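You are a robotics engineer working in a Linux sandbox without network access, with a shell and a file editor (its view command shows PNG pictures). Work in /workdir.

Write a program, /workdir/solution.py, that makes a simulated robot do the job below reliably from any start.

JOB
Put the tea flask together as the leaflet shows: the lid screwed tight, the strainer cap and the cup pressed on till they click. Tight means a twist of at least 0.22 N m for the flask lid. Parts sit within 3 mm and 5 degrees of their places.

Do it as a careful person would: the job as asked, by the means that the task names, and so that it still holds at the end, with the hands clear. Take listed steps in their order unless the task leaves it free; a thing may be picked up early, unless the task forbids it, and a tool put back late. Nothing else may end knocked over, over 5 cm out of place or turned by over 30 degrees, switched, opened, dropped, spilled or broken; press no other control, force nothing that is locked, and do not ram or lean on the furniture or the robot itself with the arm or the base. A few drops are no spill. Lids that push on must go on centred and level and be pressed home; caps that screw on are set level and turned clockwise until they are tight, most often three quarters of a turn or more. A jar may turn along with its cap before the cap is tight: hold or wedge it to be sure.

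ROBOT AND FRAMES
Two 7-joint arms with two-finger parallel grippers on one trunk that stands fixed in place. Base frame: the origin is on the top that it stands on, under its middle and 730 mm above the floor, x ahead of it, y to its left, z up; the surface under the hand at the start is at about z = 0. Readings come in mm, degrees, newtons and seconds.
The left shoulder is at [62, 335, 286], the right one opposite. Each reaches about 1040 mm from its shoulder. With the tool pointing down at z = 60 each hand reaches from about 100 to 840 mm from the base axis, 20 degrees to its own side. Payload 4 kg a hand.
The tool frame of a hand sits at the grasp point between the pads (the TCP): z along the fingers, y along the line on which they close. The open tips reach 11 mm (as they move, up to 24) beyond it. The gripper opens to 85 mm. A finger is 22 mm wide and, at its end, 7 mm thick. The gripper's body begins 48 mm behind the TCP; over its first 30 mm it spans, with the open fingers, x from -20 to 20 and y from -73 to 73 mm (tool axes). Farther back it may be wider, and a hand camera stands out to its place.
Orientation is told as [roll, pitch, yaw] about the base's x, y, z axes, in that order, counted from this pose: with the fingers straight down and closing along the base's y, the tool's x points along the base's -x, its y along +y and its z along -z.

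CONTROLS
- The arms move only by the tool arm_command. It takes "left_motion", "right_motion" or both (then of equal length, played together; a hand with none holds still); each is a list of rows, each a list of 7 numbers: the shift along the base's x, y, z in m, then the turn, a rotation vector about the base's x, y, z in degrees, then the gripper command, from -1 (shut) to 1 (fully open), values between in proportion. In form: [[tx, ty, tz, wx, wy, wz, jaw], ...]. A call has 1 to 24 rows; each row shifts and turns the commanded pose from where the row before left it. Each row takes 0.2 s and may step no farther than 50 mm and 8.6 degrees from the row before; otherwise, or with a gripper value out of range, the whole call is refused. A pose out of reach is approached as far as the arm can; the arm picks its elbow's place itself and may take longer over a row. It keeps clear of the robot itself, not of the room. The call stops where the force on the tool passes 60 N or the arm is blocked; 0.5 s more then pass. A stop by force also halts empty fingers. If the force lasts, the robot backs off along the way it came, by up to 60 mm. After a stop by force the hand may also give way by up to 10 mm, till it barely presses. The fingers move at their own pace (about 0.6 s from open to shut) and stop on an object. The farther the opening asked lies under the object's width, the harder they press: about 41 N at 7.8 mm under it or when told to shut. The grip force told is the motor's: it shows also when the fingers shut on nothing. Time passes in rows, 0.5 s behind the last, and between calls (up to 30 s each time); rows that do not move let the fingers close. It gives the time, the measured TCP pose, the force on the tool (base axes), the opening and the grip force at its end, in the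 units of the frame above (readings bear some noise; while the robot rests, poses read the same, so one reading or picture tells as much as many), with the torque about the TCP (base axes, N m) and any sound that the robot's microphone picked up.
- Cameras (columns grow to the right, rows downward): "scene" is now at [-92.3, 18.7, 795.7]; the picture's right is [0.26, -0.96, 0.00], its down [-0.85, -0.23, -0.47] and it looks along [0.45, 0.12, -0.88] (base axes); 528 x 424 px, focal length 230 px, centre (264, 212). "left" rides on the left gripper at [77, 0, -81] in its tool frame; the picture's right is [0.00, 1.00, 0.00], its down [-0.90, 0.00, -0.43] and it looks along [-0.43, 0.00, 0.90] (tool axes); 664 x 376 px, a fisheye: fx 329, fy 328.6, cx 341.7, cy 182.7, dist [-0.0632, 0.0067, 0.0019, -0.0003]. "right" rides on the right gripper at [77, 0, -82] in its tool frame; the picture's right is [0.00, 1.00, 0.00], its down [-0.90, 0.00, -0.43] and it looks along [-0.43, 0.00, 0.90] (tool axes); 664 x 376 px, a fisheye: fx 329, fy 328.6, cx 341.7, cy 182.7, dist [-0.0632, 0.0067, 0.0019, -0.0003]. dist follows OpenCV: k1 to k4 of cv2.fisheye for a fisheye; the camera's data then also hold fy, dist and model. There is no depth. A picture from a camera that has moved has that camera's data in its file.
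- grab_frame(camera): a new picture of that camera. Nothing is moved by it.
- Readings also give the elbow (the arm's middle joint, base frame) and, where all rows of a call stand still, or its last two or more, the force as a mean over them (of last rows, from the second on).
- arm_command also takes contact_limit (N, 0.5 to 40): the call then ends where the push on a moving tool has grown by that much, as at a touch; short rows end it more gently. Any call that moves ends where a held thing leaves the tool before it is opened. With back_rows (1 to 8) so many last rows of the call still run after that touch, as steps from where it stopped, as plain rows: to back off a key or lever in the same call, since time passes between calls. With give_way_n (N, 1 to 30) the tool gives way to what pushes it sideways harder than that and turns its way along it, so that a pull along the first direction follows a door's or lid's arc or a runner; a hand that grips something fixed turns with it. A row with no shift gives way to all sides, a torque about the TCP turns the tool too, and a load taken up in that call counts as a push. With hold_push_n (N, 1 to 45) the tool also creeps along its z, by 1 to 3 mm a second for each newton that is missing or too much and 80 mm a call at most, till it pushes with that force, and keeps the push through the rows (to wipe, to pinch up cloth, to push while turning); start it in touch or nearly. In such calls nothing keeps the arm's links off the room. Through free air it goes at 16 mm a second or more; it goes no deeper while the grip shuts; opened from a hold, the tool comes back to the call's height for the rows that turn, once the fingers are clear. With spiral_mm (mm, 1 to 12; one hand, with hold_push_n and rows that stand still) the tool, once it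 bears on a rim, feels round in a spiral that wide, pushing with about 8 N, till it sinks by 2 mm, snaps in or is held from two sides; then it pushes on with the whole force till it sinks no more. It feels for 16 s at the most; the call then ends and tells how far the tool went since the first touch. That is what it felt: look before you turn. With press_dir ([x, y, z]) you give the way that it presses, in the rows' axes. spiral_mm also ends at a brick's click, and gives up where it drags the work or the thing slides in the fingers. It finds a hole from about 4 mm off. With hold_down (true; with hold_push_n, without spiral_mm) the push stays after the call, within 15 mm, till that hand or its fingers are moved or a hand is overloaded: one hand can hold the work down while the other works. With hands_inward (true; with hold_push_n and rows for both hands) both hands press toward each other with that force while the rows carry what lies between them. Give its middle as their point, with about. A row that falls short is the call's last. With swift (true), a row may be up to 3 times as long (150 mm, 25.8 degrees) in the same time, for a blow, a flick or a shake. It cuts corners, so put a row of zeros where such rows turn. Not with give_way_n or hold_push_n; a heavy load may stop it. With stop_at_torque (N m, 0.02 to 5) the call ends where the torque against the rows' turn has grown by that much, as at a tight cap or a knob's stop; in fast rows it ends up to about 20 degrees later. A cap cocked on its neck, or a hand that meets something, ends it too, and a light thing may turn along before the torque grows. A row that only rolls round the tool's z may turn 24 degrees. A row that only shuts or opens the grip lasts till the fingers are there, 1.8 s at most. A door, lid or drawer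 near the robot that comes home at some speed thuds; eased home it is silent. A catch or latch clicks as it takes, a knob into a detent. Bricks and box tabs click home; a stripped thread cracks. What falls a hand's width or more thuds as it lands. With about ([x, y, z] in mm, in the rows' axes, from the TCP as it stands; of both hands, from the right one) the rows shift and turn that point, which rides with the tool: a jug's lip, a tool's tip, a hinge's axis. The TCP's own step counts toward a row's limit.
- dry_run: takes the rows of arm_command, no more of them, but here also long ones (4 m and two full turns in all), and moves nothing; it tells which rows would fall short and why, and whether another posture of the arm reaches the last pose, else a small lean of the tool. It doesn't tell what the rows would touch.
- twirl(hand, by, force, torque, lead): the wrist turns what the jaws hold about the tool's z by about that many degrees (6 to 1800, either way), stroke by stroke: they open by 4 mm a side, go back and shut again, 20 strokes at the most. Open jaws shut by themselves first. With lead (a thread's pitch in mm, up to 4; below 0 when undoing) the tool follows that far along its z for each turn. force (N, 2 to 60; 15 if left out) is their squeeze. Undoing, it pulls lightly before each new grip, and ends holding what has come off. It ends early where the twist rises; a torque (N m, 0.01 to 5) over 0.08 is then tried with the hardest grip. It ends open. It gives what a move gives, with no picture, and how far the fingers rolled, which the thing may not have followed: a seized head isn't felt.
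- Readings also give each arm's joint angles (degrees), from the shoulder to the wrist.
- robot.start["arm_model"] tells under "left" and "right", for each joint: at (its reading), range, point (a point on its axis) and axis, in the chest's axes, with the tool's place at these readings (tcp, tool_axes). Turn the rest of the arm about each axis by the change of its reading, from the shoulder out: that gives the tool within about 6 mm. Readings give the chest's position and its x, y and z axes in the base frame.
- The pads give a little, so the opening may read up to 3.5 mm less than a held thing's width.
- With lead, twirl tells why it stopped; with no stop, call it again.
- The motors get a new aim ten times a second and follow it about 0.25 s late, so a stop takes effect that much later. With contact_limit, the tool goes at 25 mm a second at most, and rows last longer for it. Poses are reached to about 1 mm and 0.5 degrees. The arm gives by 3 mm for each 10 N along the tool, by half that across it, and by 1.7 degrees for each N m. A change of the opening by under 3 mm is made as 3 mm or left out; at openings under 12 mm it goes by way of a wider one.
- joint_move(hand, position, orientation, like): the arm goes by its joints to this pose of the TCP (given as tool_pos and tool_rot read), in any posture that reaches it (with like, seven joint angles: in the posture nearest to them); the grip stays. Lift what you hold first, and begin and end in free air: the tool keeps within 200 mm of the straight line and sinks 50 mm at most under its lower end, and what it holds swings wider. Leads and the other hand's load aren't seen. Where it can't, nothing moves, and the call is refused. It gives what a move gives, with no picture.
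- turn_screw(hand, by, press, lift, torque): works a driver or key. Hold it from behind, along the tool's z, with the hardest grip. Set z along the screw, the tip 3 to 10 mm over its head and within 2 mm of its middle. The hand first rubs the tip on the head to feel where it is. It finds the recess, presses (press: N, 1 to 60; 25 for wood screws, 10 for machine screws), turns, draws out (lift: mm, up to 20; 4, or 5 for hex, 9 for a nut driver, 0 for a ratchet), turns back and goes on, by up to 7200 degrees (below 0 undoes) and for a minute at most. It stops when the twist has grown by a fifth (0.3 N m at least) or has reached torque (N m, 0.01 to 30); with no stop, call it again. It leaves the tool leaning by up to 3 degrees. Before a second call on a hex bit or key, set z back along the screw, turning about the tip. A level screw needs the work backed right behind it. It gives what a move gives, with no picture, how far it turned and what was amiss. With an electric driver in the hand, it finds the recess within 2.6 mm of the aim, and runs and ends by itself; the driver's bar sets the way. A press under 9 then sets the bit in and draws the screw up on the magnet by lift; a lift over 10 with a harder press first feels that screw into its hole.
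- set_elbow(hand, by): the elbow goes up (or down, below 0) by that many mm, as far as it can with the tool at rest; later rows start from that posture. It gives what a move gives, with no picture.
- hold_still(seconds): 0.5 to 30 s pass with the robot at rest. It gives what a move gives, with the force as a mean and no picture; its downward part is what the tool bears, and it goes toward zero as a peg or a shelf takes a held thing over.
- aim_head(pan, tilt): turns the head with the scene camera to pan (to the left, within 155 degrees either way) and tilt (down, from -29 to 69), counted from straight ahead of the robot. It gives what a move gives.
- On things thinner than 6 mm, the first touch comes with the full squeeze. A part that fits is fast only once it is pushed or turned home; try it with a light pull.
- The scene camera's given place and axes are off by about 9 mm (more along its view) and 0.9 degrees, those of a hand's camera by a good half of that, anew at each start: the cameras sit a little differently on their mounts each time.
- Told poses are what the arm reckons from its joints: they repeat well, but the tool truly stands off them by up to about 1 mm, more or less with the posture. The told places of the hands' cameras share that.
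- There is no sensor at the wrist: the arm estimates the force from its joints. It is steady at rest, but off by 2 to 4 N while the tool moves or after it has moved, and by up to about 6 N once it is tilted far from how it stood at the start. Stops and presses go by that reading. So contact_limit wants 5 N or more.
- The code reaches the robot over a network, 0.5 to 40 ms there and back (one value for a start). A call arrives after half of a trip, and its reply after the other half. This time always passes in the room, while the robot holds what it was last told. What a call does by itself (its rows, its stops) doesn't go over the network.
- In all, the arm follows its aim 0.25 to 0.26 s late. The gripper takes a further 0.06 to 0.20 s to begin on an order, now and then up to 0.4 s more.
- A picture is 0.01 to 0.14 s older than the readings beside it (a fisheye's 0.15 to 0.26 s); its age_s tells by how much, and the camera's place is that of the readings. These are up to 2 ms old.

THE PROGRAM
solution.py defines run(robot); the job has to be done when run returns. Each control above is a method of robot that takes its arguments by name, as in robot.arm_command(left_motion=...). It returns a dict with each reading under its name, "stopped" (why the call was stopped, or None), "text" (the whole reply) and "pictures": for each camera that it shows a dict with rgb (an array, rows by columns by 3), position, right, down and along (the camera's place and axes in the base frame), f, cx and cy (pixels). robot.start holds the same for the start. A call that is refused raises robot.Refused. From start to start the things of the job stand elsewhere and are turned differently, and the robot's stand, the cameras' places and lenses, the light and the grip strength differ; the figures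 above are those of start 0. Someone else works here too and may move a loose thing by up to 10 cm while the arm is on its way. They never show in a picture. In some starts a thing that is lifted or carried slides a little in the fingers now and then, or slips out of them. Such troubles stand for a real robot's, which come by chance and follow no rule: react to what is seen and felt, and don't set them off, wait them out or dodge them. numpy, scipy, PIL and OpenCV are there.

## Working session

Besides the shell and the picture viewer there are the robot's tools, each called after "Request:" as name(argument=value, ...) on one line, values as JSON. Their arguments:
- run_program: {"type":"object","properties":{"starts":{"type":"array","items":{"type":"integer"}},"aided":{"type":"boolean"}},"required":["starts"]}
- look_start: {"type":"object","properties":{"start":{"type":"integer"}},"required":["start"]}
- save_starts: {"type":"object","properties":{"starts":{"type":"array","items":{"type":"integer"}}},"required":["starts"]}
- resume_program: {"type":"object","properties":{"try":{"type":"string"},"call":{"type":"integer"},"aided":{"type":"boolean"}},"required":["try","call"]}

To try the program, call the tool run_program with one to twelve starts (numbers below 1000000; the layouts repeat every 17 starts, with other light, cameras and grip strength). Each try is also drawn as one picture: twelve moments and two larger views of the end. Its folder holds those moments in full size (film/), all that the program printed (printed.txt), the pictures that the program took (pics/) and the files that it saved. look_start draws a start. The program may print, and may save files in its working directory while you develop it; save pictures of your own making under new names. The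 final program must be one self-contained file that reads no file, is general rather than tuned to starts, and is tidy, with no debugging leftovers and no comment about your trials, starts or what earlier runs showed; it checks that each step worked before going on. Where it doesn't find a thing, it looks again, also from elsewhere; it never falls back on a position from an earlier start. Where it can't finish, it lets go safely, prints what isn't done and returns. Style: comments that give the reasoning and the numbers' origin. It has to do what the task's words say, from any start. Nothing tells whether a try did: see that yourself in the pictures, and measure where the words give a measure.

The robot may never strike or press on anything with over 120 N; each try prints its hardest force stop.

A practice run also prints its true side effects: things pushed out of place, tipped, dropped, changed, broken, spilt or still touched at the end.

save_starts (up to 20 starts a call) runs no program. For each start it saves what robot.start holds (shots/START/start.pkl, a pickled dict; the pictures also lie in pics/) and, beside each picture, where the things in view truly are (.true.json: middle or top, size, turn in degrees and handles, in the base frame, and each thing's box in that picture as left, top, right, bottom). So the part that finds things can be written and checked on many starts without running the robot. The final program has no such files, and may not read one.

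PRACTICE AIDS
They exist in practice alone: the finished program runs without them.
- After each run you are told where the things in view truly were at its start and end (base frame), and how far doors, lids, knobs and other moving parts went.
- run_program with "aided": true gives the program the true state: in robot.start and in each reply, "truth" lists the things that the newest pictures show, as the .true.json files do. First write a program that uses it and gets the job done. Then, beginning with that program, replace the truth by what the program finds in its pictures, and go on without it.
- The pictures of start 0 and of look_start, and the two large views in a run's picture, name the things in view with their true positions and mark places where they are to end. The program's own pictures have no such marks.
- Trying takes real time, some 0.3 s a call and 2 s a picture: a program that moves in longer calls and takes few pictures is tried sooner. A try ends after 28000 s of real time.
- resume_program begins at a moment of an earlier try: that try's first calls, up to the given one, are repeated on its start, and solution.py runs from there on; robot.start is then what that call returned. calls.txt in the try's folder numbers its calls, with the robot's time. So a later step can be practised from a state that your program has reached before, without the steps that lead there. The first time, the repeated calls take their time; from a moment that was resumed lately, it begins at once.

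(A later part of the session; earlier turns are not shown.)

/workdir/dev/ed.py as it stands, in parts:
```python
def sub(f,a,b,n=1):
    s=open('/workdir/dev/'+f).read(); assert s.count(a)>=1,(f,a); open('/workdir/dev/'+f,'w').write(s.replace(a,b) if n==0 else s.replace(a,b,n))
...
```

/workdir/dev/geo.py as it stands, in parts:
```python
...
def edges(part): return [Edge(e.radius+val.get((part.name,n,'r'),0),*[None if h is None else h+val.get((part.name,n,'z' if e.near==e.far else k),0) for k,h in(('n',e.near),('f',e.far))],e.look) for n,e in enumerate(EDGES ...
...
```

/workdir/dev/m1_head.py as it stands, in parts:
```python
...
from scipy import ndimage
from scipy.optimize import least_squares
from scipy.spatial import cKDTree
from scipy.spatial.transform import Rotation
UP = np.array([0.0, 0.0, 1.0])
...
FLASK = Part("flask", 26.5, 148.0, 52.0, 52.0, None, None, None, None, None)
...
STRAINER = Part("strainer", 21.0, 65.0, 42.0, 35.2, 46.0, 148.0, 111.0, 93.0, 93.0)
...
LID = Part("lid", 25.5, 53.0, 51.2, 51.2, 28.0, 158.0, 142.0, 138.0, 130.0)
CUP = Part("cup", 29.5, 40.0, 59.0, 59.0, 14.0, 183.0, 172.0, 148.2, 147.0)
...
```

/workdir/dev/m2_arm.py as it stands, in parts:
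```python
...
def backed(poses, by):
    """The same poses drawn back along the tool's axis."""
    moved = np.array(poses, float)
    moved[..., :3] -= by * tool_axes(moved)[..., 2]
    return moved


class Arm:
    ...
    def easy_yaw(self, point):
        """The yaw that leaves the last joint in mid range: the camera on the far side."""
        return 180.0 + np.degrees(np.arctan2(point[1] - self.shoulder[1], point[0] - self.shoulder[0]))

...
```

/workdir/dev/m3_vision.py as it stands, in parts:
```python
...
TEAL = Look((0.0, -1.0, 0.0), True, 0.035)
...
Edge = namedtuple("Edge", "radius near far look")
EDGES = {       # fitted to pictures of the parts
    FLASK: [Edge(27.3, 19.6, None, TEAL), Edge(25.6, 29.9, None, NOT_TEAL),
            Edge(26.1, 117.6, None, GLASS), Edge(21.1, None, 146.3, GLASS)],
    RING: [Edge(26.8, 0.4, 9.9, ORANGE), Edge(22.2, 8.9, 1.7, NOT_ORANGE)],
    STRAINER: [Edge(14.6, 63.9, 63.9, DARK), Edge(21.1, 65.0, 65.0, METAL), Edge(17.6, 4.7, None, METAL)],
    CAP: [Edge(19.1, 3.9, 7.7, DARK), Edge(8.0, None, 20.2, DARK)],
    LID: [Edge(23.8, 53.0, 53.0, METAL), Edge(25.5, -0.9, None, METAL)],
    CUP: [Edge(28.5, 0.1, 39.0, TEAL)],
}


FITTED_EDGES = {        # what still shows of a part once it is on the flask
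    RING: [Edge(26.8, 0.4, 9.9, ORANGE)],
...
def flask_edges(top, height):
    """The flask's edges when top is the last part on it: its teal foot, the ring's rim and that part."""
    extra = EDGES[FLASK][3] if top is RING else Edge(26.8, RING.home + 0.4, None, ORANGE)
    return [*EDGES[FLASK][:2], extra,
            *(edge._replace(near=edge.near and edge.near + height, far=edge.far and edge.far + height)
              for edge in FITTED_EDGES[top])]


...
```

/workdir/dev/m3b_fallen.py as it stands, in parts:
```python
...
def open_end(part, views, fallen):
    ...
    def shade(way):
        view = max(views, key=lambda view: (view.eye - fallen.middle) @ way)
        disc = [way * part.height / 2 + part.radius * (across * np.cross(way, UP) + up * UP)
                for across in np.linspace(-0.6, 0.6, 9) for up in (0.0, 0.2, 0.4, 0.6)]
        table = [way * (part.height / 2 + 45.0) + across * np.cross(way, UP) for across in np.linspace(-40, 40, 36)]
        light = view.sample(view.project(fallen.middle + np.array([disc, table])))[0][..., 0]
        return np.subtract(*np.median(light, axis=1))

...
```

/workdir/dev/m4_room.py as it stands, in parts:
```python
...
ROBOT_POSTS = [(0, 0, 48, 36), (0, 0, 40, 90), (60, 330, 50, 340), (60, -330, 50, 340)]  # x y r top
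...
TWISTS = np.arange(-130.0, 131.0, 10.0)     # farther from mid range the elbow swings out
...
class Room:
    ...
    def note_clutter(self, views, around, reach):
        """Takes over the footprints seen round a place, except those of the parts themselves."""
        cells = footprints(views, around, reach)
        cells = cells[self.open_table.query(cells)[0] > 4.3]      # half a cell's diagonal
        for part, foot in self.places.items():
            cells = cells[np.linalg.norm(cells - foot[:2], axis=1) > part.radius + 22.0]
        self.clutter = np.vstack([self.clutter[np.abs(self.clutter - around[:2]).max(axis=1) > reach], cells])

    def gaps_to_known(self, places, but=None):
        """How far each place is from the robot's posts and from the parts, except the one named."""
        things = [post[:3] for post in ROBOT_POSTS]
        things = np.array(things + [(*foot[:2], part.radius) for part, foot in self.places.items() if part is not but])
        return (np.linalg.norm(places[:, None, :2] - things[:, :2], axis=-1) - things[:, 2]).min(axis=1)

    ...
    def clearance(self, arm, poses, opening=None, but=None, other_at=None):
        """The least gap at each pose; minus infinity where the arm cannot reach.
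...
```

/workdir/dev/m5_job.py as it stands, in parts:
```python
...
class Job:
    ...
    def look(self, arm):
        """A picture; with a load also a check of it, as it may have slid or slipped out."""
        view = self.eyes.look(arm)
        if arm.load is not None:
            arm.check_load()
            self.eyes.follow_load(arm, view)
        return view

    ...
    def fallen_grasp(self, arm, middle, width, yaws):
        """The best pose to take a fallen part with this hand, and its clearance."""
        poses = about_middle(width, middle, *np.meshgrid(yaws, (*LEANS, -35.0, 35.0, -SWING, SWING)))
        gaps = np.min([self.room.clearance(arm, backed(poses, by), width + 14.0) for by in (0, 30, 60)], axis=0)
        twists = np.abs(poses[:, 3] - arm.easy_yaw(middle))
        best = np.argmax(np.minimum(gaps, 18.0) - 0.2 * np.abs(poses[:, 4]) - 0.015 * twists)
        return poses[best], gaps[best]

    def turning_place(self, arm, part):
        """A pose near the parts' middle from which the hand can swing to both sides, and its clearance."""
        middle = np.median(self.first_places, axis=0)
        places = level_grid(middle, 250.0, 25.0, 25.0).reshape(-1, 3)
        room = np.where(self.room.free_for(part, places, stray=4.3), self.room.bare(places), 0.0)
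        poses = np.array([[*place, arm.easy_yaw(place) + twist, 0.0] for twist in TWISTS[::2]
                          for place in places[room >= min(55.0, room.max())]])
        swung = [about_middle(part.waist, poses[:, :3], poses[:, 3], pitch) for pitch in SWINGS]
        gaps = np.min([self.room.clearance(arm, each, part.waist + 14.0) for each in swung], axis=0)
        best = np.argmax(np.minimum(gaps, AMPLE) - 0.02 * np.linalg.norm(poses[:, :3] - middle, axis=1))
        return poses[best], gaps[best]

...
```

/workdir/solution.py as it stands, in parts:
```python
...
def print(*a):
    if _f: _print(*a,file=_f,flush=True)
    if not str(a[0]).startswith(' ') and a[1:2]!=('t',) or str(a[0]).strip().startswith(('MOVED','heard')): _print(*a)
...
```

```bash
cd /workdir/dev && sed -n 331,600p m5_job.py; cat mk.sh; cat logger.py; cat sum.sh
```

```text
        if arm.feel(pose, 8.0):
            raise Trouble(f"the hand missed the fallen {part.name}")
        self.grip_fallen(plan, part, middle, axis, origin=pose)
        over = turning[:3] * FLAT + (middle[2] + 50.0) * UP
        self.room.travel(arm, about_middle(width, over, turning[3], pose[4])[0])

    def set_down(self, plan, middle, swing_to):
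        """Lowers the load by feel till its middle is there; the opened jaws then swing round it."""
        arm, _, width, turning, _ = plan
        poses = about_middle(width, middle, turning[3], np.linspace(arm.pose[4], swing_to, 7))
        if not arm.feel(raised(poses[0], -12.0)):
            raise Trouble(f"the {arm.load.part.name} met no table")
        arm.grip(width + 14.0)
        arm.load, self.last_place = None, middle * FLAT
        arm.move(*poses)

    def stand_up(self, part, middle, axis):
        """Turns a fallen part upright at a free place, a quarter turn at a time.

        Each time the jaws open round the resting part, swing to one side, take it again and
        swing with it to the other.
        """
        plan = self.plan_rescue(part, middle, axis)
        if plan.gap < 3.0 and not axis[2]:      # it has rolled against something: first carry it clear
            by_ends = self.plan_rescue(part, middle, axis, by_ends=True)
            if by_ends.gap > plan.gap:
                self.carry_fallen(by_ends, part, middle, axis)
                middle = by_ends.turning[:3] * FLAT + middle[2] * UP
                axis = by_ends.arm.axes @ by_ends.arm.load.axis * FLAT
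                self.set_down(by_ends, middle, 0.0)
                by_ends.arm.back_off(70.0)
                by_ends.arm.grip(85.0)
                plan = self.plan_rescue(part, middle, axis)
        self.carry_fallen(plan, part, middle, axis)
        place, yaw = plan.turning[:3] * FLAT, plan.turning[3]
        tilt = np.degrees(np.arctan2(axis @ heading(plan.pose[3]), axis[2]))    # about the closing line
        lean = np.copysign(SWING, tilt)
        while abs(tilt) > SWING:
            middle = place + UP * resting_height(part, lying=abs(tilt) < 135.0)
            self.set_down(plan, middle, lean)
            self.grip_fallen(plan, part, middle, heading(tilt)[0] * UP + heading(tilt)[1] * heading(yaw))
            # 52 up, the part's corners clear the table all through the turn.
            turn = about_middle(part.waist, place + 52.0 * UP, yaw, np.linspace(lean, -lean, 7))
            plan.arm.move(*turn, step=20.0, turn=5.0)
            tilt -= 2 * lean
        self.set_down(plan, place + UP * resting_height(part, lying=False), 0.0)
        plan.arm.back_off(70.0)
        plan.arm.grip(85.0)
        self.room.places[part] = place

    # -- putting it on the flask ----------------------------------------------------------

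    def over_flask(self, arm, choose_pose):
        """Goes to cruising height over a pose at the flask, and makes sure that the flask is still there."""
        for _ in range(3):
            self.room.make_way(arm, poses_over(arm, self.room.places[FLASK]))
            pose = choose_pose()
            self.room.travel(arm, np.array([*pose[:2], CRUISE, *pose[3:]]))
            if self.still_there(arm, FLASK):
                return pose
            self.inspect(arm, FLASK)
        raise Trouble("the flask is not found in one place twice")

    def press_home(self, arm, part):
        """Pushes harder step by step till the part clicks; tells whether it did."""
        for force in (18.0, 26.0, 33.0, 39.0, 45.0):
            arm.push(force)
            print("  push", force, arm.reading("ft_force"), self.link.sounds)  # DEV
            if self.link.clicked():
                self.fast.append(part)
                break
        arm.push(2.0)       # opened under load, the hand would spring forward
        return part in self.fast

    def set_on(self, arm):
        """Lowers the load on to the flask by feel, and lets go once it is down."""
        def placing():
            poses, gaps = self.placings(arm, arm.load)
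            twists = np.abs(poses[:, 3] - arm.easy_yaw(self.room.places[FLASK]))
            return poses[np.argmax(np.minimum(gaps, AMPLE) - 0.02 * twists)]

        part, yaw = arm.load.part, self.over_flask(arm, placing)[3]
        for offset in AIMS:
            aim = self.room.places[FLASK] + offset
            arm.move(arm.load.upright_pose(aim + (part.entry + 14.0) * UP, yaw), step=25.0)
            self.look(arm)
            arm.move(arm.load.upright_pose(aim + (part.entry + 5.0) * UP, yaw))
            touched = arm.feel(arm.load.upright_pose(aim + (part.seat - 10.0) * UP, yaw))
            self.look(arm)
            position, axes = arm.measured()
            height = (position + axes @ arm.load.foot)[2]
            print("  down", offset, touched, round(height, 1), self.link.sounds)  # DEV
            if not touched:
                raise Trouble(f"the {part.name} met no flask")
            # The cap is pressed as it is held, since the fingertips then bear on its disc.
            if height < part.on and (part is not CAP or self.press_home(arm, part)):
                self.let_go(arm)
                self.edges[FLASK], self.twists = flask_edges(part, part.seat), []
                self.room.flask_top = max(self.room.flask_top, height + part.height)
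                return
            arm.back_off(max(part.entry + 8.0 - height, 10.0))
        self.flask_seen_by = None       # the next attempt measures and grips anew
        raise Trouble(f"the {part.name} does not go on")

    def press_on_top(self, arm, part):
        """Presses a part home with the shut fingertips; in the jaws the cup would only slide."""
        def pressing():
            poses = aimed_poses(arm, self.room.places[FLASK] + top * UP, tip_reach(0.0), LEANS[:3])
            return self.best_pose(arm, poses, arm.pose[3], opening=0.0, but=FLASK)

        top = part.home + part.height
        pose = self.over_flask(arm, pressing)
        arm.grip(0.0)
        arm.move(backed(pose, self.room.flask_top - top + 5.0), step=25.0)
        clicked = arm.feel(backed(pose, -5.0)) and self.press_home(arm, part)
        arm.back_off(55.0)
        arm.grip(85.0)
        if not clicked:
            raise Trouble(f"the {part.name} does not click")

    def tight_strokes(self):
        """In how many strokes the twist stood TIGHT over that of the first two under the full press."""
        pressed = np.array(self.twists[LIGHT_STROKES:])
        if len(pressed) < 2:
            return 0
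        running = pressed[:2].mean() if pressed[1] < pressed[0] + TIGHT else pressed[0]
        return int(np.sum(pressed > running + TIGHT))

    def tighten(self, arm):
        """Screws the lid down in half turns till the flask itself turns on the table.

        Pressed down with 42 N the flask slips only at about 0.4 N m, which is then the lid's
        twist. The twist reading is off by as much with the posture, so it is compared with that
        of the strokes in which the lid still ran free.
        """
        def stroke_start(arm):
            foot = self.room.places[FLASK]
            return np.array([*foot[:2], LID.seat + LID.height - 27.0, arm.easy_yaw(foot) + 90.0, 0.0])

        def room_to_turn(arm):
            sweep = stroke_start(arm) - np.outer(np.arange(0.0, 181.0, 10.0), [0, 0, 0, 1, 0])
            return min(AMPLE, self.room.clearance(arm, sweep, 66.0, but=FLASK).min())

        arm = max([arm, self.room.other(arm)], key=room_to_turn)
        pose = self.over_flask(arm, lambda: stroke_start(arm))
        arm.grip(70.0)
        arm.move(backed(pose, 50.0))
        if arm.feel(pose, 8.0):
            raise Trouble("the hand missed the lid on the flask")
        while self.tight_strokes() < 2 and len(self.twists) < 12:       # the thread takes five
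            if abs(arm.grip(0.0) - LID.width) > 2.5:
                raise Trouble("the hand missed the lid on the flask")
            light = len(self.twists) < LIGHT_STROKES
            force, readings = 12.0 if light else 42.0, []
            arm.push(force)
            arm.push(force, -150.0)
            for _ in range(6):
                arm.push(force, -4.0)
                readings.append(arm.reading("moment")[2])
            self.twists.append(np.mean(readings))
            print("  stroke", len(self.twists) - 1, np.round(arm.measured()[0], 1), round(self.twists[-1], 2), self.link.sounds)  # DEV
            arm.push(2.0)       # opened under load, the hand would spring forward
            arm.grip(66.0)
            arm.back_off(10.0 if light else 20.0)
            # The flask walks a little as it turns, and the lid sinks by its 4 mm pitch.
            self.room.places[FLASK][:2] = pose[:2] = arm.pose[:2]
            pose[2] = max(pose[2] - 1.9, LID.home + LID.height - 27.0)
            if self.tight_strokes() < 2:
                arm.move(backed(pose, 6.0), pose, step=20.0, turn=20.0)
        arm.move(backed(arm.pose, 70.0), step=20.0)
        arm.grip(85.0)
        if not self.tight_strokes():
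            raise Trouble("the lid does not come tight")
        self.fast.append(LID)
        return arm

    def seen_on_flask(self, arm, part):
        """By how much the part is seen to stand over its home, or None; measures the flask anew."""
        top = max(FLASK.height, part.home + part.height)
        views = self.look_round(arm, self.room.places[FLASK], CLOSE_BY + top - 120.0)
        around = self.room.places[FLASK] + part.home * UP
        foot = self.eyes.find(FITTED_EDGES[part], views, around, MOVED, certain, firmness=ALOFT)
        print("  seen", part.name, foot is not None and np.round(foot - around, 1))  # DEV
        if foot is None or abs(foot[2] - part.home) > 20.0:
            self.edges[FLASK] = flask_edges(self.fitted[-1], self.fitted[-1].home) if self.fitted else EDGES[FLASK]
            return None
        self.edges[FLASK], self.room.flask_top = flask_edges(part, foot[2]), max(top, foot[2] + part.height)
        self.room.places[FLASK] = foot * FLAT
        self.flask_seen_by = arm if self.locate(FLASK, views, self.room.places[FLASK], 14.0) else None
        return foot[2] - part.home

    def fit(self, part):
        """One part from the table to its home, going on from where an earlier attempt got to."""
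        arm = self.flask_seen_by or self.nearer_arm(self.room.places[FLASK])
        # A part that is not known to be on the table may have been left or dropped on the flask.
        if part in self.room.places or (part not in self.fast and self.seen_on_flask(arm, part) is None):
            arm = self.fetch(part)
            self.set_on(arm)
        if part in (CAP, CUP) and part not in self.fast:
            self.press_on_top(arm, part)
        if part is LID and part not in self.fast:
            arm = self.tighten(arm)
        proud = self.seen_on_flask(arm, part)
        # Ring and strainer may hang a little, as cap and lid will push them home.
        if proud is None or proud > (18.0 if part in (RING, STRAINER) else 3.0):
            raise Trouble(f"the {part.name} is not seen at its place on the flask")
        self.fitted.append(part)

    # -- the whole job --------------------------------------------------------------------

    def clear_hands(self):
        """Leaves both hands empty, open and over all that stands on the table."""
        for arm in self.arms:
            if arm.load is not None:
                self.put_back(arm)
            elif arm.opening < arm.reading("width") - 2.0:      # shut on something it did not mean to take
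                arm.grip(min(85.0, arm.reading("width") + 14.0))
            if arm.pose[2] < 200.0:
                arm.back_off(70.0)
            if arm.opening < 84.0:
                arm.grip(85.0)

    def persist(self, step):
        """Does a step; after a trouble it begins again with free hands."""
        for attempts_left in reversed(range(ATTEMPTS)):
            try:
                self.clear_hands()
                return step()
            except Trouble as trouble:
                if not attempts_left:
                    raise
                if isinstance(trouble, Slipped):
                    self.last_place = trouble.place
                print(f"Trying again: {trouble}.")

    def assemble(self):
        self.persist(self.survey)
        for part in ORDER:
            self.link.sounds.clear()
            self.last_place = self.room.places[FLASK]
            self.persist(partial(self.fit, part))


def run(robot):
    job = Job(robot)
    try:
        job.assemble()
        print("The flask is put together.")
    except Trouble as trouble:
        left = ", ".join(part.name for part in ORDER if part not in job.fitted)
        print(f"Not done: {trouble}. Still to be fitted: {left}.")
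        try:
            job.clear_hands()
        except Trouble as further:
            print(f"The hands are not clear: {further}.")
cd /workdir; cat dev/m1_head.py dev/m2_arm.py dev/m3_vision.py dev/m3b_fallen.py dev/m4_room.py dev/m5_job.py dev/logger.py $1 > solution.py; python3 -c "import solution"


# ---- development only: logs pictures, and compares with the truth where there is one ----
import json, sys, time
NAMES={'tea flask':FLASK,'seal ring':RING,'tea strainer':STRAINER,'strainer cap':CAP,'flask lid':LID,'flask cup':CUP}
np.set_printoptions(precision=1,suppress=True,linewidth=170)
_print=print; _f=open('log.txt','w') if 'dev' not in __import__('os').listdir('.') else None
def print(*a):
    if _f: _print(*a,file=_f,flush=True)
    if not str(a[0]).startswith(' ') and a[1:2]!=('t',) or str(a[0]).strip().startswith(('MOVED','heard')): _print(*a)
_call=Link.call; TRUTH={}; LAST={}; LOG=[]; JOB=[]
def call(self, control, **a):
    r=_call(self,control,**a); LAST['r']=r
    for l in r['text'].splitlines():
        if l.startswith('heard') and 'snap' not in l: print('   ',l,self.reply['clock'],tags()[0][:4])
    if r.get('stopped') and 'contact_limit' not in a: print('    STOP',control,r['stopped'][:110],self.reply['clock'],tags()[0][:4])
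    return r
Link.call=call
def tags():
    fr=sys._getframe(2); t=[]; part=None
    while fr is not None:
        if isinstance(fr.f_locals.get('self'),Job):
            if fr.f_code.co_name not in('look','assemble','persist'): t.append(fr.f_code.co_name)
            JOB[:]=[fr.f_locals['self']]
            if part is None and isinstance(fr.f_locals.get('part'),Part): part=fr.f_locals['part'].name
        fr=fr.f_back
    return t,part
_look=Eyes.look
def look(self, arm):
    view=_look(self,arm); r=LAST['r']; t,part=tags(); job=JOB[0]; held=[a.load.part for a in job.arms if a.load]
    for x in r.get('truth',[]):
        if x['name'] in NAMES:
            p=NAMES[x['name']]; old=TRUTH.get(p)
            if old and p not in job.fitted and p not in held and np.abs(np.array(old['centre'])-x['centre']).max()>8 and t[0] not in ('seen_on_flask',) and old['centre'][2]<100 and x['centre'][2]<100:
                print('    MOVED',p.name,old['centre'],'->',x['centre'],'tilt',x['tilt'],'t',self.link.reply['clock'],t[:3])
            TRUTH[p]=x
    p,R=arm.measured(); pic=view.lens; n=view.n=len(LOG); cv2.imwrite(f'v{n:03d}.png',pic['rgb'][:,:,::-1])
    LOG.append(dict(n=n,tag=t,part=part,side=arm.side,tcp=p.tolist(),axes=R.tolist(),width=float(arm.reading('width')),load=arm.load and [arm.load.part.name,arm.load.foot.tolist(),arm.load.axis.tolist()],done=[d.name for d in job.fitted],
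        cam={k:(v.tolist() if isinstance(v,np.ndarray) else v) for k,v in pic.items() if k!='rgb'},truth=r.get('truth',[]),clock=self.link.reply['clock'],elbows=[a.reading('elbow').tolist() for a in job.arms],q=arm.reading('joint angles').tolist(),
        pose=arm.pose.tolist(),mount=view.mount.error.tolist(),spread=view.mount.spread.tolist(),places={k.name:v.tolist() for k,v in job.room.places.items()}))
    json.dump(LOG,open('views.json','w'))
    return view
Eyes.look=look
_find=Eyes.find; _measure=measure; SEEN=[]
def measure(*a):
    r=_measure(*a); SEEN.append(r); return r
def find(self, edges, views, around, *a, **k):
    SEEN.clear(); f=_find(self,edges,views,around,*a,**k); t,_=tags()
    part=next((p for p in ORDER if edges is EDGES[p] or edges is FITTED_EDGES[p]),FLASK); x=TRUTH.get(part)
    ref=np.array([*x['centre'][:2],x['foot_top_z'][0]]) if x else around
    b=sorted(SEEN,key=lambda s:-s.proof); good=[s for s in b if np.linalg.norm((s.foot-ref)[:2])<15]; bad=[s for s in b if np.linalg.norm((s.foot-ref)[:2])>=15 and s.proof>.2]
    print('    find',views[-1].n,'/'.join(t[:2]),part.name,'NONE' if f is None else f-ref,*('%.2f/%d'%(s.proof,len(s.fits)) for s in good[:1]),*('(%.2f/%d %s)'%(s.proof,len(s.fits),s.foot[:2].astype(int)) for s in bad[:1]),'d%.1f'%views[-1].mount.doubt())
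    return f
Eyes.find=find
_follow=Eyes.follow_load
def follow_load(self, arm, view):
    first=arm.load.bias is None; old=arm.load.foot.copy(); _follow(self,arm,view); l=arm.load; p,R=arm.measured(); x=TRUTH.get(l.part)
    print('    load',view.n,'step',l.foot-old,*(['bias',l.bias] if first else []),*(['err',l.foot+l.axis*l.part.height/2-(np.array(x['centre'])-p)@R,x['tilt']] if x else []))
Eyes.follow_load=follow_load
_fit=Job.fit
def fit(self, part):
    print(part.name,'t',self.link.reply['clock']); _fit(self,part)
Job.fit=fit
_ff=find_fallen
def find_fallen(part,views,around,reach,free):
    t=time.time(); F=_ff(part,views,around,reach,free); x=TRUTH.get(part)
    print('    fallen',views[-1].n,part.name,*('%.2f %s %s;'%(f.proof,f.middle[:2],'inv' if f.axis[2] else round(np.degrees(np.arctan2(f.axis[1],f.axis[0])))) for f in F[:3]),x and (x['centre'],x['tilt']),'%.0fs'%(time.time()-t))
    return F
cd /workdir; for d in runs/$1_*; do echo "== ${d#runs/}: $(grep -E 'down|STOP|stroke [4-9]|NONE|seen |push|Trying|Not done|heard|MOVED' $d/log.txt | grep -v 'find.*seen_on.*[0-9]\]' | sed -E 's/ +down \[[^]]*\] True /v/; s/ +stroke ([0-9]) \[.* ([0-9.]+) *\] /s\1:\2:/; s/ +push ([0-9]+).0 \[[^]]*\]/p\1/; s/ +seen .*(\[| )(-?[0-9.]+) *\]/=\2/; s/ \[\]//; s/ \[.heard: snap.*/!/; s/ +find ([0-9]+) /#\1 /' | cut -c1-110 | tr -s ' ' | tr '\n' ' ' | cut -c1-1200)"; done
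```

```bash
cd /workdir; ls runs | tail -40 | tr '\n' ' '; echo; for d in runs/040_* runs/028_* runs/039_* runs/038_* runs/037_* runs/036_* runs/03[2-5]_* runs/029_* runs/030_*; do [ -f $d/log.txt ] && echo "${d#runs/}: $(grep stroke $d/log.txt | sed -E 's/ +stroke ([0-9]+) \[.* ([0-9.]+) *\] (-?[0-9.]+).*/\3@\2/' | tr '\n' ' ')"; done
```

```text
028_start39 028_start42 028_start44 028_start46 028_start47 029_start13 029_start37 030_start13 030_start37 030_start5 030_start9 031_start10 031_start13 031_start37 031_start5 032_start10 032_start13 032_start37 032_start5 033_start13 033_start5 034_start10 034_start13 034_start3 035_start11 035_start7 035_start9 036_start5 036_start7 037_start7 038_start7 039_start7 040_start51 040_start52 040_start53 040_start54 040_start55 040_start56 040_start57 040_start58 
040_start51: -0.04@160.7 0.04@159.9 -0.07@153.6 -0.06@152.4 0.54@151.5 0.5@150.4 
040_start52: 0.17@160.8 0.17@160.6 0.07@153.7 0.16@151. 0.6@150.7 0.48@150.9 
040_start53: 0.03@160.2 0.03@160.1 0.05@152.4 0.06@151.4 0.49@152.2 0.55@150.5 
040_start54: -0.0@160.4 -0.05@160.3 0.02@153.7 -0.05@151.6 0.38@150. 0.28@150.6 
040_start55: 0.24@161.4 0.34@159.7 0.19@153.8 0.27@151.6 0.48@150.3 0.54@150.3 0.56@150.4 
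040_start56: 0.1@160.7 0.11@159.9 0.03@153.4 0.05@151.8 0.47@152.3 0.46@150.4 
040_start57: 0.1@160.7 0.1@160.1 0.1@153.7 0.12@150.8 0.55@150.2 0.51@151.1 
040_start58: 0.09@161.4 0.06@160.3 0.07@153.5 0.07@152.5 0.44@151.6 0.52@150.9 
028_start35: 
028_start36: 0.01@161.2 0.12@159. 0.15@152.8 0.03@150.9 0.47@152.4 0.54@150.6 
028_start37: 
028_start39: 0.05@161.5 -0.02@160.3 -0.02@152.7 0.1@151.9 0.39@151.8 0.52@150.1 
028_start42: -0.06@162.9 -0.04@159.4 -0.03@153.8 0.02@152.3 0.4@151.5 0.39@150.4 
028_start44: 0.0@161.7 0.06@160. -0.05@153.3 0.08@151.9 0.48@151.4 0.46@150.7 
028_start46: 0.02@161.3 0.01@159.7 -0.01@154.1 0.06@151.3 0.41@151. 0.41@151.5 
028_start47: 0.05@161.8 0.06@160. 0.04@153.7 0.07@152. 0.44@151.3 0.47@151.7 
039_start7: 0.08@160.5 -0.08@159.6 0.09@153.6 -0.01@151.2 0.4@151.8 0.41@151. 
038_start7: 
037_start7: 
036_start5: -0.03@162. -0.1@160.6 -0.09@153.2 -0.03@151. 0.37@151.9 0.39@150.4 
036_start7: -0.06@160.9 -0.03@160.3 0.02@153.7 0.07@152.4 0.4@151.7 0.51@150.9 
032_start10: 
032_start13: 
032_start37: 
032_start5: 
033_start13: 
033_start5: -0.11@161.4 -0.1@159.7 -0.06@152.9 -0.09@152.6 0.32@151.9 0.24@152.9 
034_start10: 
034_start13: -0.08@161.1 0.05@159.7 -0.02@153. 0.05@151.1 0.43@150.2 0.38@150.6 
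034_start3: -0.08@160.9 0.04@160. 0.02@153.4 0.08@151.3 0.46@150.5 0.53@150.3 
035_start11: 0.06@161. 0.07@160.7 0.11@153.4 0.07@152.1 0.52@151.1 0.48@150.3 
035_start7: 
035_start9: -0.1@161.1 -0.12@160.1 -0.06@153.4 -0.08@151.4 0.29@151.2 0.35@150.7 
029_start13: 
029_start37: 
030_start13: 
030_start37: 
030_start5: 
030_start9: 
```

```bash
cd /workdir; cat > dev/final.sh <<'EOF'
cd /workdir; cat dev/m1_head.py dev/m2_arm.py dev/m3_vision.py dev/m3b_fallen.py dev/m4_room.py dev/m5_job.py | grep -v '# DEV' > solution.py; python3 -c "import solution"
EOF
sh dev/final.sh; wc solution.py; awk 'length>110{print FNR": "length": "$0}' solution.py; python3 -m pyflakes solution.py 2>&1 | head; python3 - <<'EOF'
import ast,re,collections
src=open('/workdir/solution.py').read()
t=ast.parse(src)
names=set()
for n in ast.walk(t):
    if isinstance(n,(ast.FunctionDef,ast.ClassDef)): names.add(n.name)
    if isinstance(n,ast.Name) and isinstance(n.ctx,ast.Store): names.add(n.id)
    if isinstance(n,ast.Attribute) and isinstance(n.ctx,ast.Store): names.add(n.attr)
    if isinstance(n,ast.alias): names.add(n.asname or n.name)
    if isinstance(n,ast.arg): names.add(n.arg)
for n in sorted(names):
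    if len(re.findall(r'\b'+re.escape(n)+r'\b',src))<2: print('once',n)
# unused locals per function
for f in ast.walk(t):
    if isinstance(f,ast.FunctionDef):
        st={n.id for n in ast.walk(f) if isinstance(n,ast.Name) and isinstance(n.ctx,ast.Store)}|{a.arg for a in f.args.args}
        ld={n.id for n in ast.walk(f) if isinstance(n,ast.Name) and isinstance(n.ctx,ast.Load)}
        u=st-ld-{'_','self'}
        if u: print(f.name,u)
EOF
grep -n -i -E 'trial|\bstarts?\b|\bruns?\b|earlier|debug|TODO|print\(' solution.py
```

```text
 1603 10603 85856 solution.py
157: 113:         return np.array([*(self.shoulder[:2] + out), pose[2], np.clip(pose[3], easy - 110.0, easy + 110.0), 0.0])
416: 114:         return np.linalg.norm(np.gradient(cv2.GaussianBlur(self.channels, (0, 0), 1.0), axis=(0, 1)), axis=(0, 3))
642: 114:             first = max(4.0, round(5.0 * view.lens["f"] / np.linalg.norm(peak - view.eye)))   # it is good to 5 mm
781: 118: SHAPES = {STRAINER: [(17.6, -32.5, 22.5), (21.0, 22.5, 32.5)], LID: [(25.5, -26.5, 26.5)], CUP: [(29.0, -20.0, 20.0)]}
808: 114:                     found.append((along * axis + radius * (cos * bulge + sin * aside), cos * aside - sin * bulge))
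815: 111:     down, right = np.gradient(cv2.GaussianBlur(view.channels @ np.float32(look.mix), (0, 0), 0.8) / look.faint)
816: 120:     field = np.dstack([down * down - right * right, -2 * right * down]) / (right * right + down * down + 1.0)[..., None]
864: 116:         table = [way * (part.height / 2 + 45.0) + across * np.cross(way, UP) for across in np.linspace(-40, 40, 36)]
914: 119:         things = np.array(things + [(*foot[:2], part.radius) for part, foot in self.places.items() if part is not but])
966: 112:             ways += [[rise, (rise + sink) / 2 + [forward, 0, 0, 0, 0], sink, goal] for forward in (0, 110, 220)]
1292: 114:                 self.room.note_clutter(self.overview + views + close, np.median(self.first_places, axis=0), 450.0)
1307: 112:         gaps = np.min([self.room.clearance(arm, backed(poses, by), width + 14.0) for by in (0, 30, 60)], axis=0)
1329: 114:             pose, gap = self.fallen_grasp(arm, middle, width, arm.easy_yaw(middle) + TWISTS if axis[2] else along)
1533: 115:             self.edges[FLASK] = flask_edges(self.fitted[-1], self.fitted[-1].home) if self.fitted else EDGES[FLASK]
python3.13: No module named pyflakes
once least_squares
once run
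74:UPPER_ARM, FOREARM, HAND_LENGTH = 420.8, 314.4, 309.5    # from robot.start["arm_model"]
105:def between(start, end, step, turn):
106:    """Poses from just after start to end, at most step mm and turn degrees apart."""
107:    change = end - start
109:    return np.linspace(start, end, int(np.ceil(count)) + 1)[1:]
213:        """Runs through the poses; returns why it stopped early, or None."""
236:        stopped = self.follow(np.vstack([between(start, end, step, turn) for start, end in legs]))
284:        At 1.5 a row the arm runs on by 2 after a touch, which adds only 6 N.
297:        self.robot, self.reply, self.sounds = robot, robot.start, []
510:    it if it runs otherwise, so that print and clutter average out to nothing.
785:Fallen = namedtuple("Fallen", "middle axis proof")      # the axis runs from the part's foot to its top
958:        start, other_at = arm.pose, self.other(arm).pose[None]
959:        short = np.linalg.norm((goal - start)[:2]) < 100.0
960:        ways = [[goal]] if short and min(start[2], goal[2]) >= 140.0 else []
961:        for height in (max(start[2], goal[2], CRUISE), CRUISE, 330.0, 420.0):
962:            rise, sink = start.copy(), goal.copy()
963:            rise[2], sink[2] = max(start[2], height), max(goal[2], height)
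969:        ends = self.clearance(arm, np.array([start, goal]), other_at=other_at)
973:            poses = np.vstack([between(a, b, 20.0, 8.0) for a, b in zip([start, *way], way)])
1134:        """Finds all parts: each hand looks round from where it starts, then one from over the parts."""
1136:            earlier, self.room.places = self.room.places, {}
1139:            self.room.places = earlier | self.room.places
1168:            if all(np.linalg.norm(point - earlier) > 120.0 for earlier in visited):
1541:        """One part from the table to its home, going on from where an earlier attempt got to."""
1582:                print(f"Trying again: {trouble}.")
1592:def run(robot):
1596:        print("The flask is put together.")
1599:        print(f"Not done: {trouble}. Still to be fitted: {left}.")
1603:            print(f"The hands are not clear: {further}.")
```

```bash
cd /workdir/dev; cat ed.py; cat > /tmp/tidy.py <<'EOF'
import sys; sys.path.insert(0,'/workdir/dev')
from ed import sub
sub('m1_head.py',"from scipy.optimize import least_squares\n","")
sub('m2_arm.py',"""        return np.array([*(self.shoulder[:2] + out), pose[2], np.clip(pose[3], easy - 110.0, easy + 110.0), 0.0])
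""","""        yaw = np.clip(pose[3], easy - 110.0, easy + 110.0)
        return np.array([*(self.shoulder[:2] + out), pose[2], yaw, 0.0])
""")
sub('m3_vision.py',"""        return np.linalg.norm(np.gradient(cv2.GaussianBlur(self.channels, (0, 0), 1.0), axis=(0, 1)), axis=(0, 3))
""","""        smooth = cv2.GaussianBlur(self.channels, (0, 0), 1.0)
        return np.linalg.norm(np.gradient(smooth, axis=(0, 1)), axis=(0, 3))
""")
sub('m3_vision.py',"""            first = max(4.0, round(5.0 * view.lens["f"] / np.linalg.norm(peak - view.eye)))   # it is good to 5 mm
""","""            # The peak is good to 5 mm, so the edges are first sought that far off.
            first = max(4.0, round(5.0 * view.lens["f"] / np.linalg.norm(peak - view.eye)))
""")
sub('m3_vision.py',"""    CUP: [Edge(28.5, 0.1, 39.0, TEAL)],
}


FITTED""","""    CUP: [Edge(28.5, 0.1, 39.0, TEAL)],
}
FITTED""")
sub('m3b_fallen.py',"""SHAPES = {STRAINER: [(17.6, -32.5, 22.5), (21.0, 22.5, 32.5)], LID: [(25.5, -26.5, 26.5)], CUP: [(29.0, -20.0, 20.0)]}
""","""SHAPES = {
    STRAINER: [(17.6, -32.5, 22.5), (21.0, 22.5, 32.5)],
    LID: [(25.5, -26.5, 26.5)],
    CUP: [(29.0, -20.0, 20.0)],
}
""")
sub('m3b_fallen.py',"""                    found.append((along * axis + radius * (cos * bulge + sin * aside), cos * aside - sin * bulge))
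""","""                    out = cos * bulge + sin * aside
                    found.append((along * axis + radius * out, cos * aside - sin * bulge))
""")
sub('m3b_fallen.py',"""    down, right = np.gradient(cv2.GaussianBlur(view.channels @ np.float32(look.mix), (0, 0), 0.8) / look.faint)
    field = np.dstack([down * down - right * right, -2 * right * down]) / (right * right + down * down + 1.0)[..., None]
    return cv2.GaussianBlur(field, (0, 0), blur)
""","""    signal = cv2.GaussianBlur(view.channels @ np.float32(look.mix), (0, 0), 0.8) / look.faint
    down, right = np.gradient(signal)
    field = np.dstack([down * down - right * right, -2 * right * down])
    return cv2.GaussianBlur(field / (right * right + down * down + 1.0)[..., None], (0, 0), blur)
""")
sub('m3b_fallen.py',"""        disc = [way * part.height / 2 + part.radius * (across * np.cross(way, UP) + up * UP)
                for across in np.linspace(-0.6, 0.6, 9) for up in (0.0, 0.2, 0.4, 0.6)]
        table = [way * (part.height / 2 + 45.0) + across * np.cross(way, UP) for across in np.linspace(-40, 40, 36)]
""","""        aside = np.cross(way, UP)
        disc = [way * part.height / 2 + part.radius * (across * aside + up * UP)
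                for across in np.linspace(-0.6, 0.6, 9) for up in (0.0, 0.2, 0.4, 0.6)]
        table = [way * (part.height / 2 + 45.0) + across * aside for across in np.linspace(-40, 40, 36)]
""")
sub('m4_room.py',"""        things = [post[:3] for post in ROBOT_POSTS]
        things = np.array(things + [(*foot[:2], part.radius) for part, foot in self.places.items() if part is not but])
""","""        parts = [(*foot[:2], part.radius) for part, foot in self.places.items() if part is not but]
        things = np.array([post[:3] for post in ROBOT_POSTS] + parts)
""")
sub('m4_room.py',"""            ways += [[rise, (rise + sink) / 2 + [forward, 0, 0, 0, 0], sink, goal] for forward in (0, 110, 220)]
""","""            for forward in (0.0, 110.0, 220.0):
                ways.append([rise, (rise + sink) / 2 + [forward, 0, 0, 0, 0], sink, goal])
""")
sub('m5_job.py',"""                self.room.note_clutter(self.overview + views + close, np.median(self.first_places, axis=0), 450.0)
""","""                middle = np.median(self.first_places, axis=0)
                self.room.note_clutter(self.overview + views + close, middle, 450.0)
""")
sub('m5_job.py',"""        gaps = np.min([self.room.clearance(arm, backed(poses, by), width + 14.0) for by in (0, 30, 60)], axis=0)
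""","""        gaps = np.min([self.room.clearance(arm, backed(poses, by), width + 14.0)
                       for by in (0.0, 30.0, 60.0)], axis=0)
""")
sub('m5_job.py',"""            pose, gap = self.fallen_grasp(arm, middle, width, arm.easy_yaw(middle) + TWISTS if axis[2] else along)
""","""            yaws = arm.easy_yaw(middle) + TWISTS if axis[2] else along      # on its head, any way will do
            pose, gap = self.fallen_grasp(arm, middle, width, yaws)
""")
sub('m5_job.py',"""            self.edges[FLASK] = flask_edges(self.fitted[-1], self.fitted[-1].home) if self.fitted else EDGES[FLASK]
""","""            under = self.fitted[-1] if self.fitted else None
            self.edges[FLASK] = flask_edges(under, under.home) if under else EDGES[FLASK]
""")
sub('m5_job.py',"""        for force in (18.0, 26.0, 33.0, 39.0, 45.0):
""","""        for force in (18.0, 26.0, 33.0, 39.0, 45.0):        # push fits take 45 at the most
""")
EOF
python3 /tmp/tidy.py && sh final.sh && awk 'length>110{print FNR": "length": "$0}' ../solution.py; wc ../solution.py; cp ../solution.py /workdir/final_v1.py
```

```text
def sub(f,a,b,n=1):
    s=open('/workdir/dev/'+f).read(); assert s.count(a)>=1,(f,a); open('/workdir/dev/'+f,'w').write(s.replace(a,b) if n==0 else s.replace(a,b,n))
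def swap(f,start,end,new):
    s=open('/workdir/dev/'+f).read(); i=s.index(start); j=s.index(end,i+1); open('/workdir/dev/'+f,'w').write(s[:i]+new+s[j:])
 1615 10652 86208 ../solution.py
```

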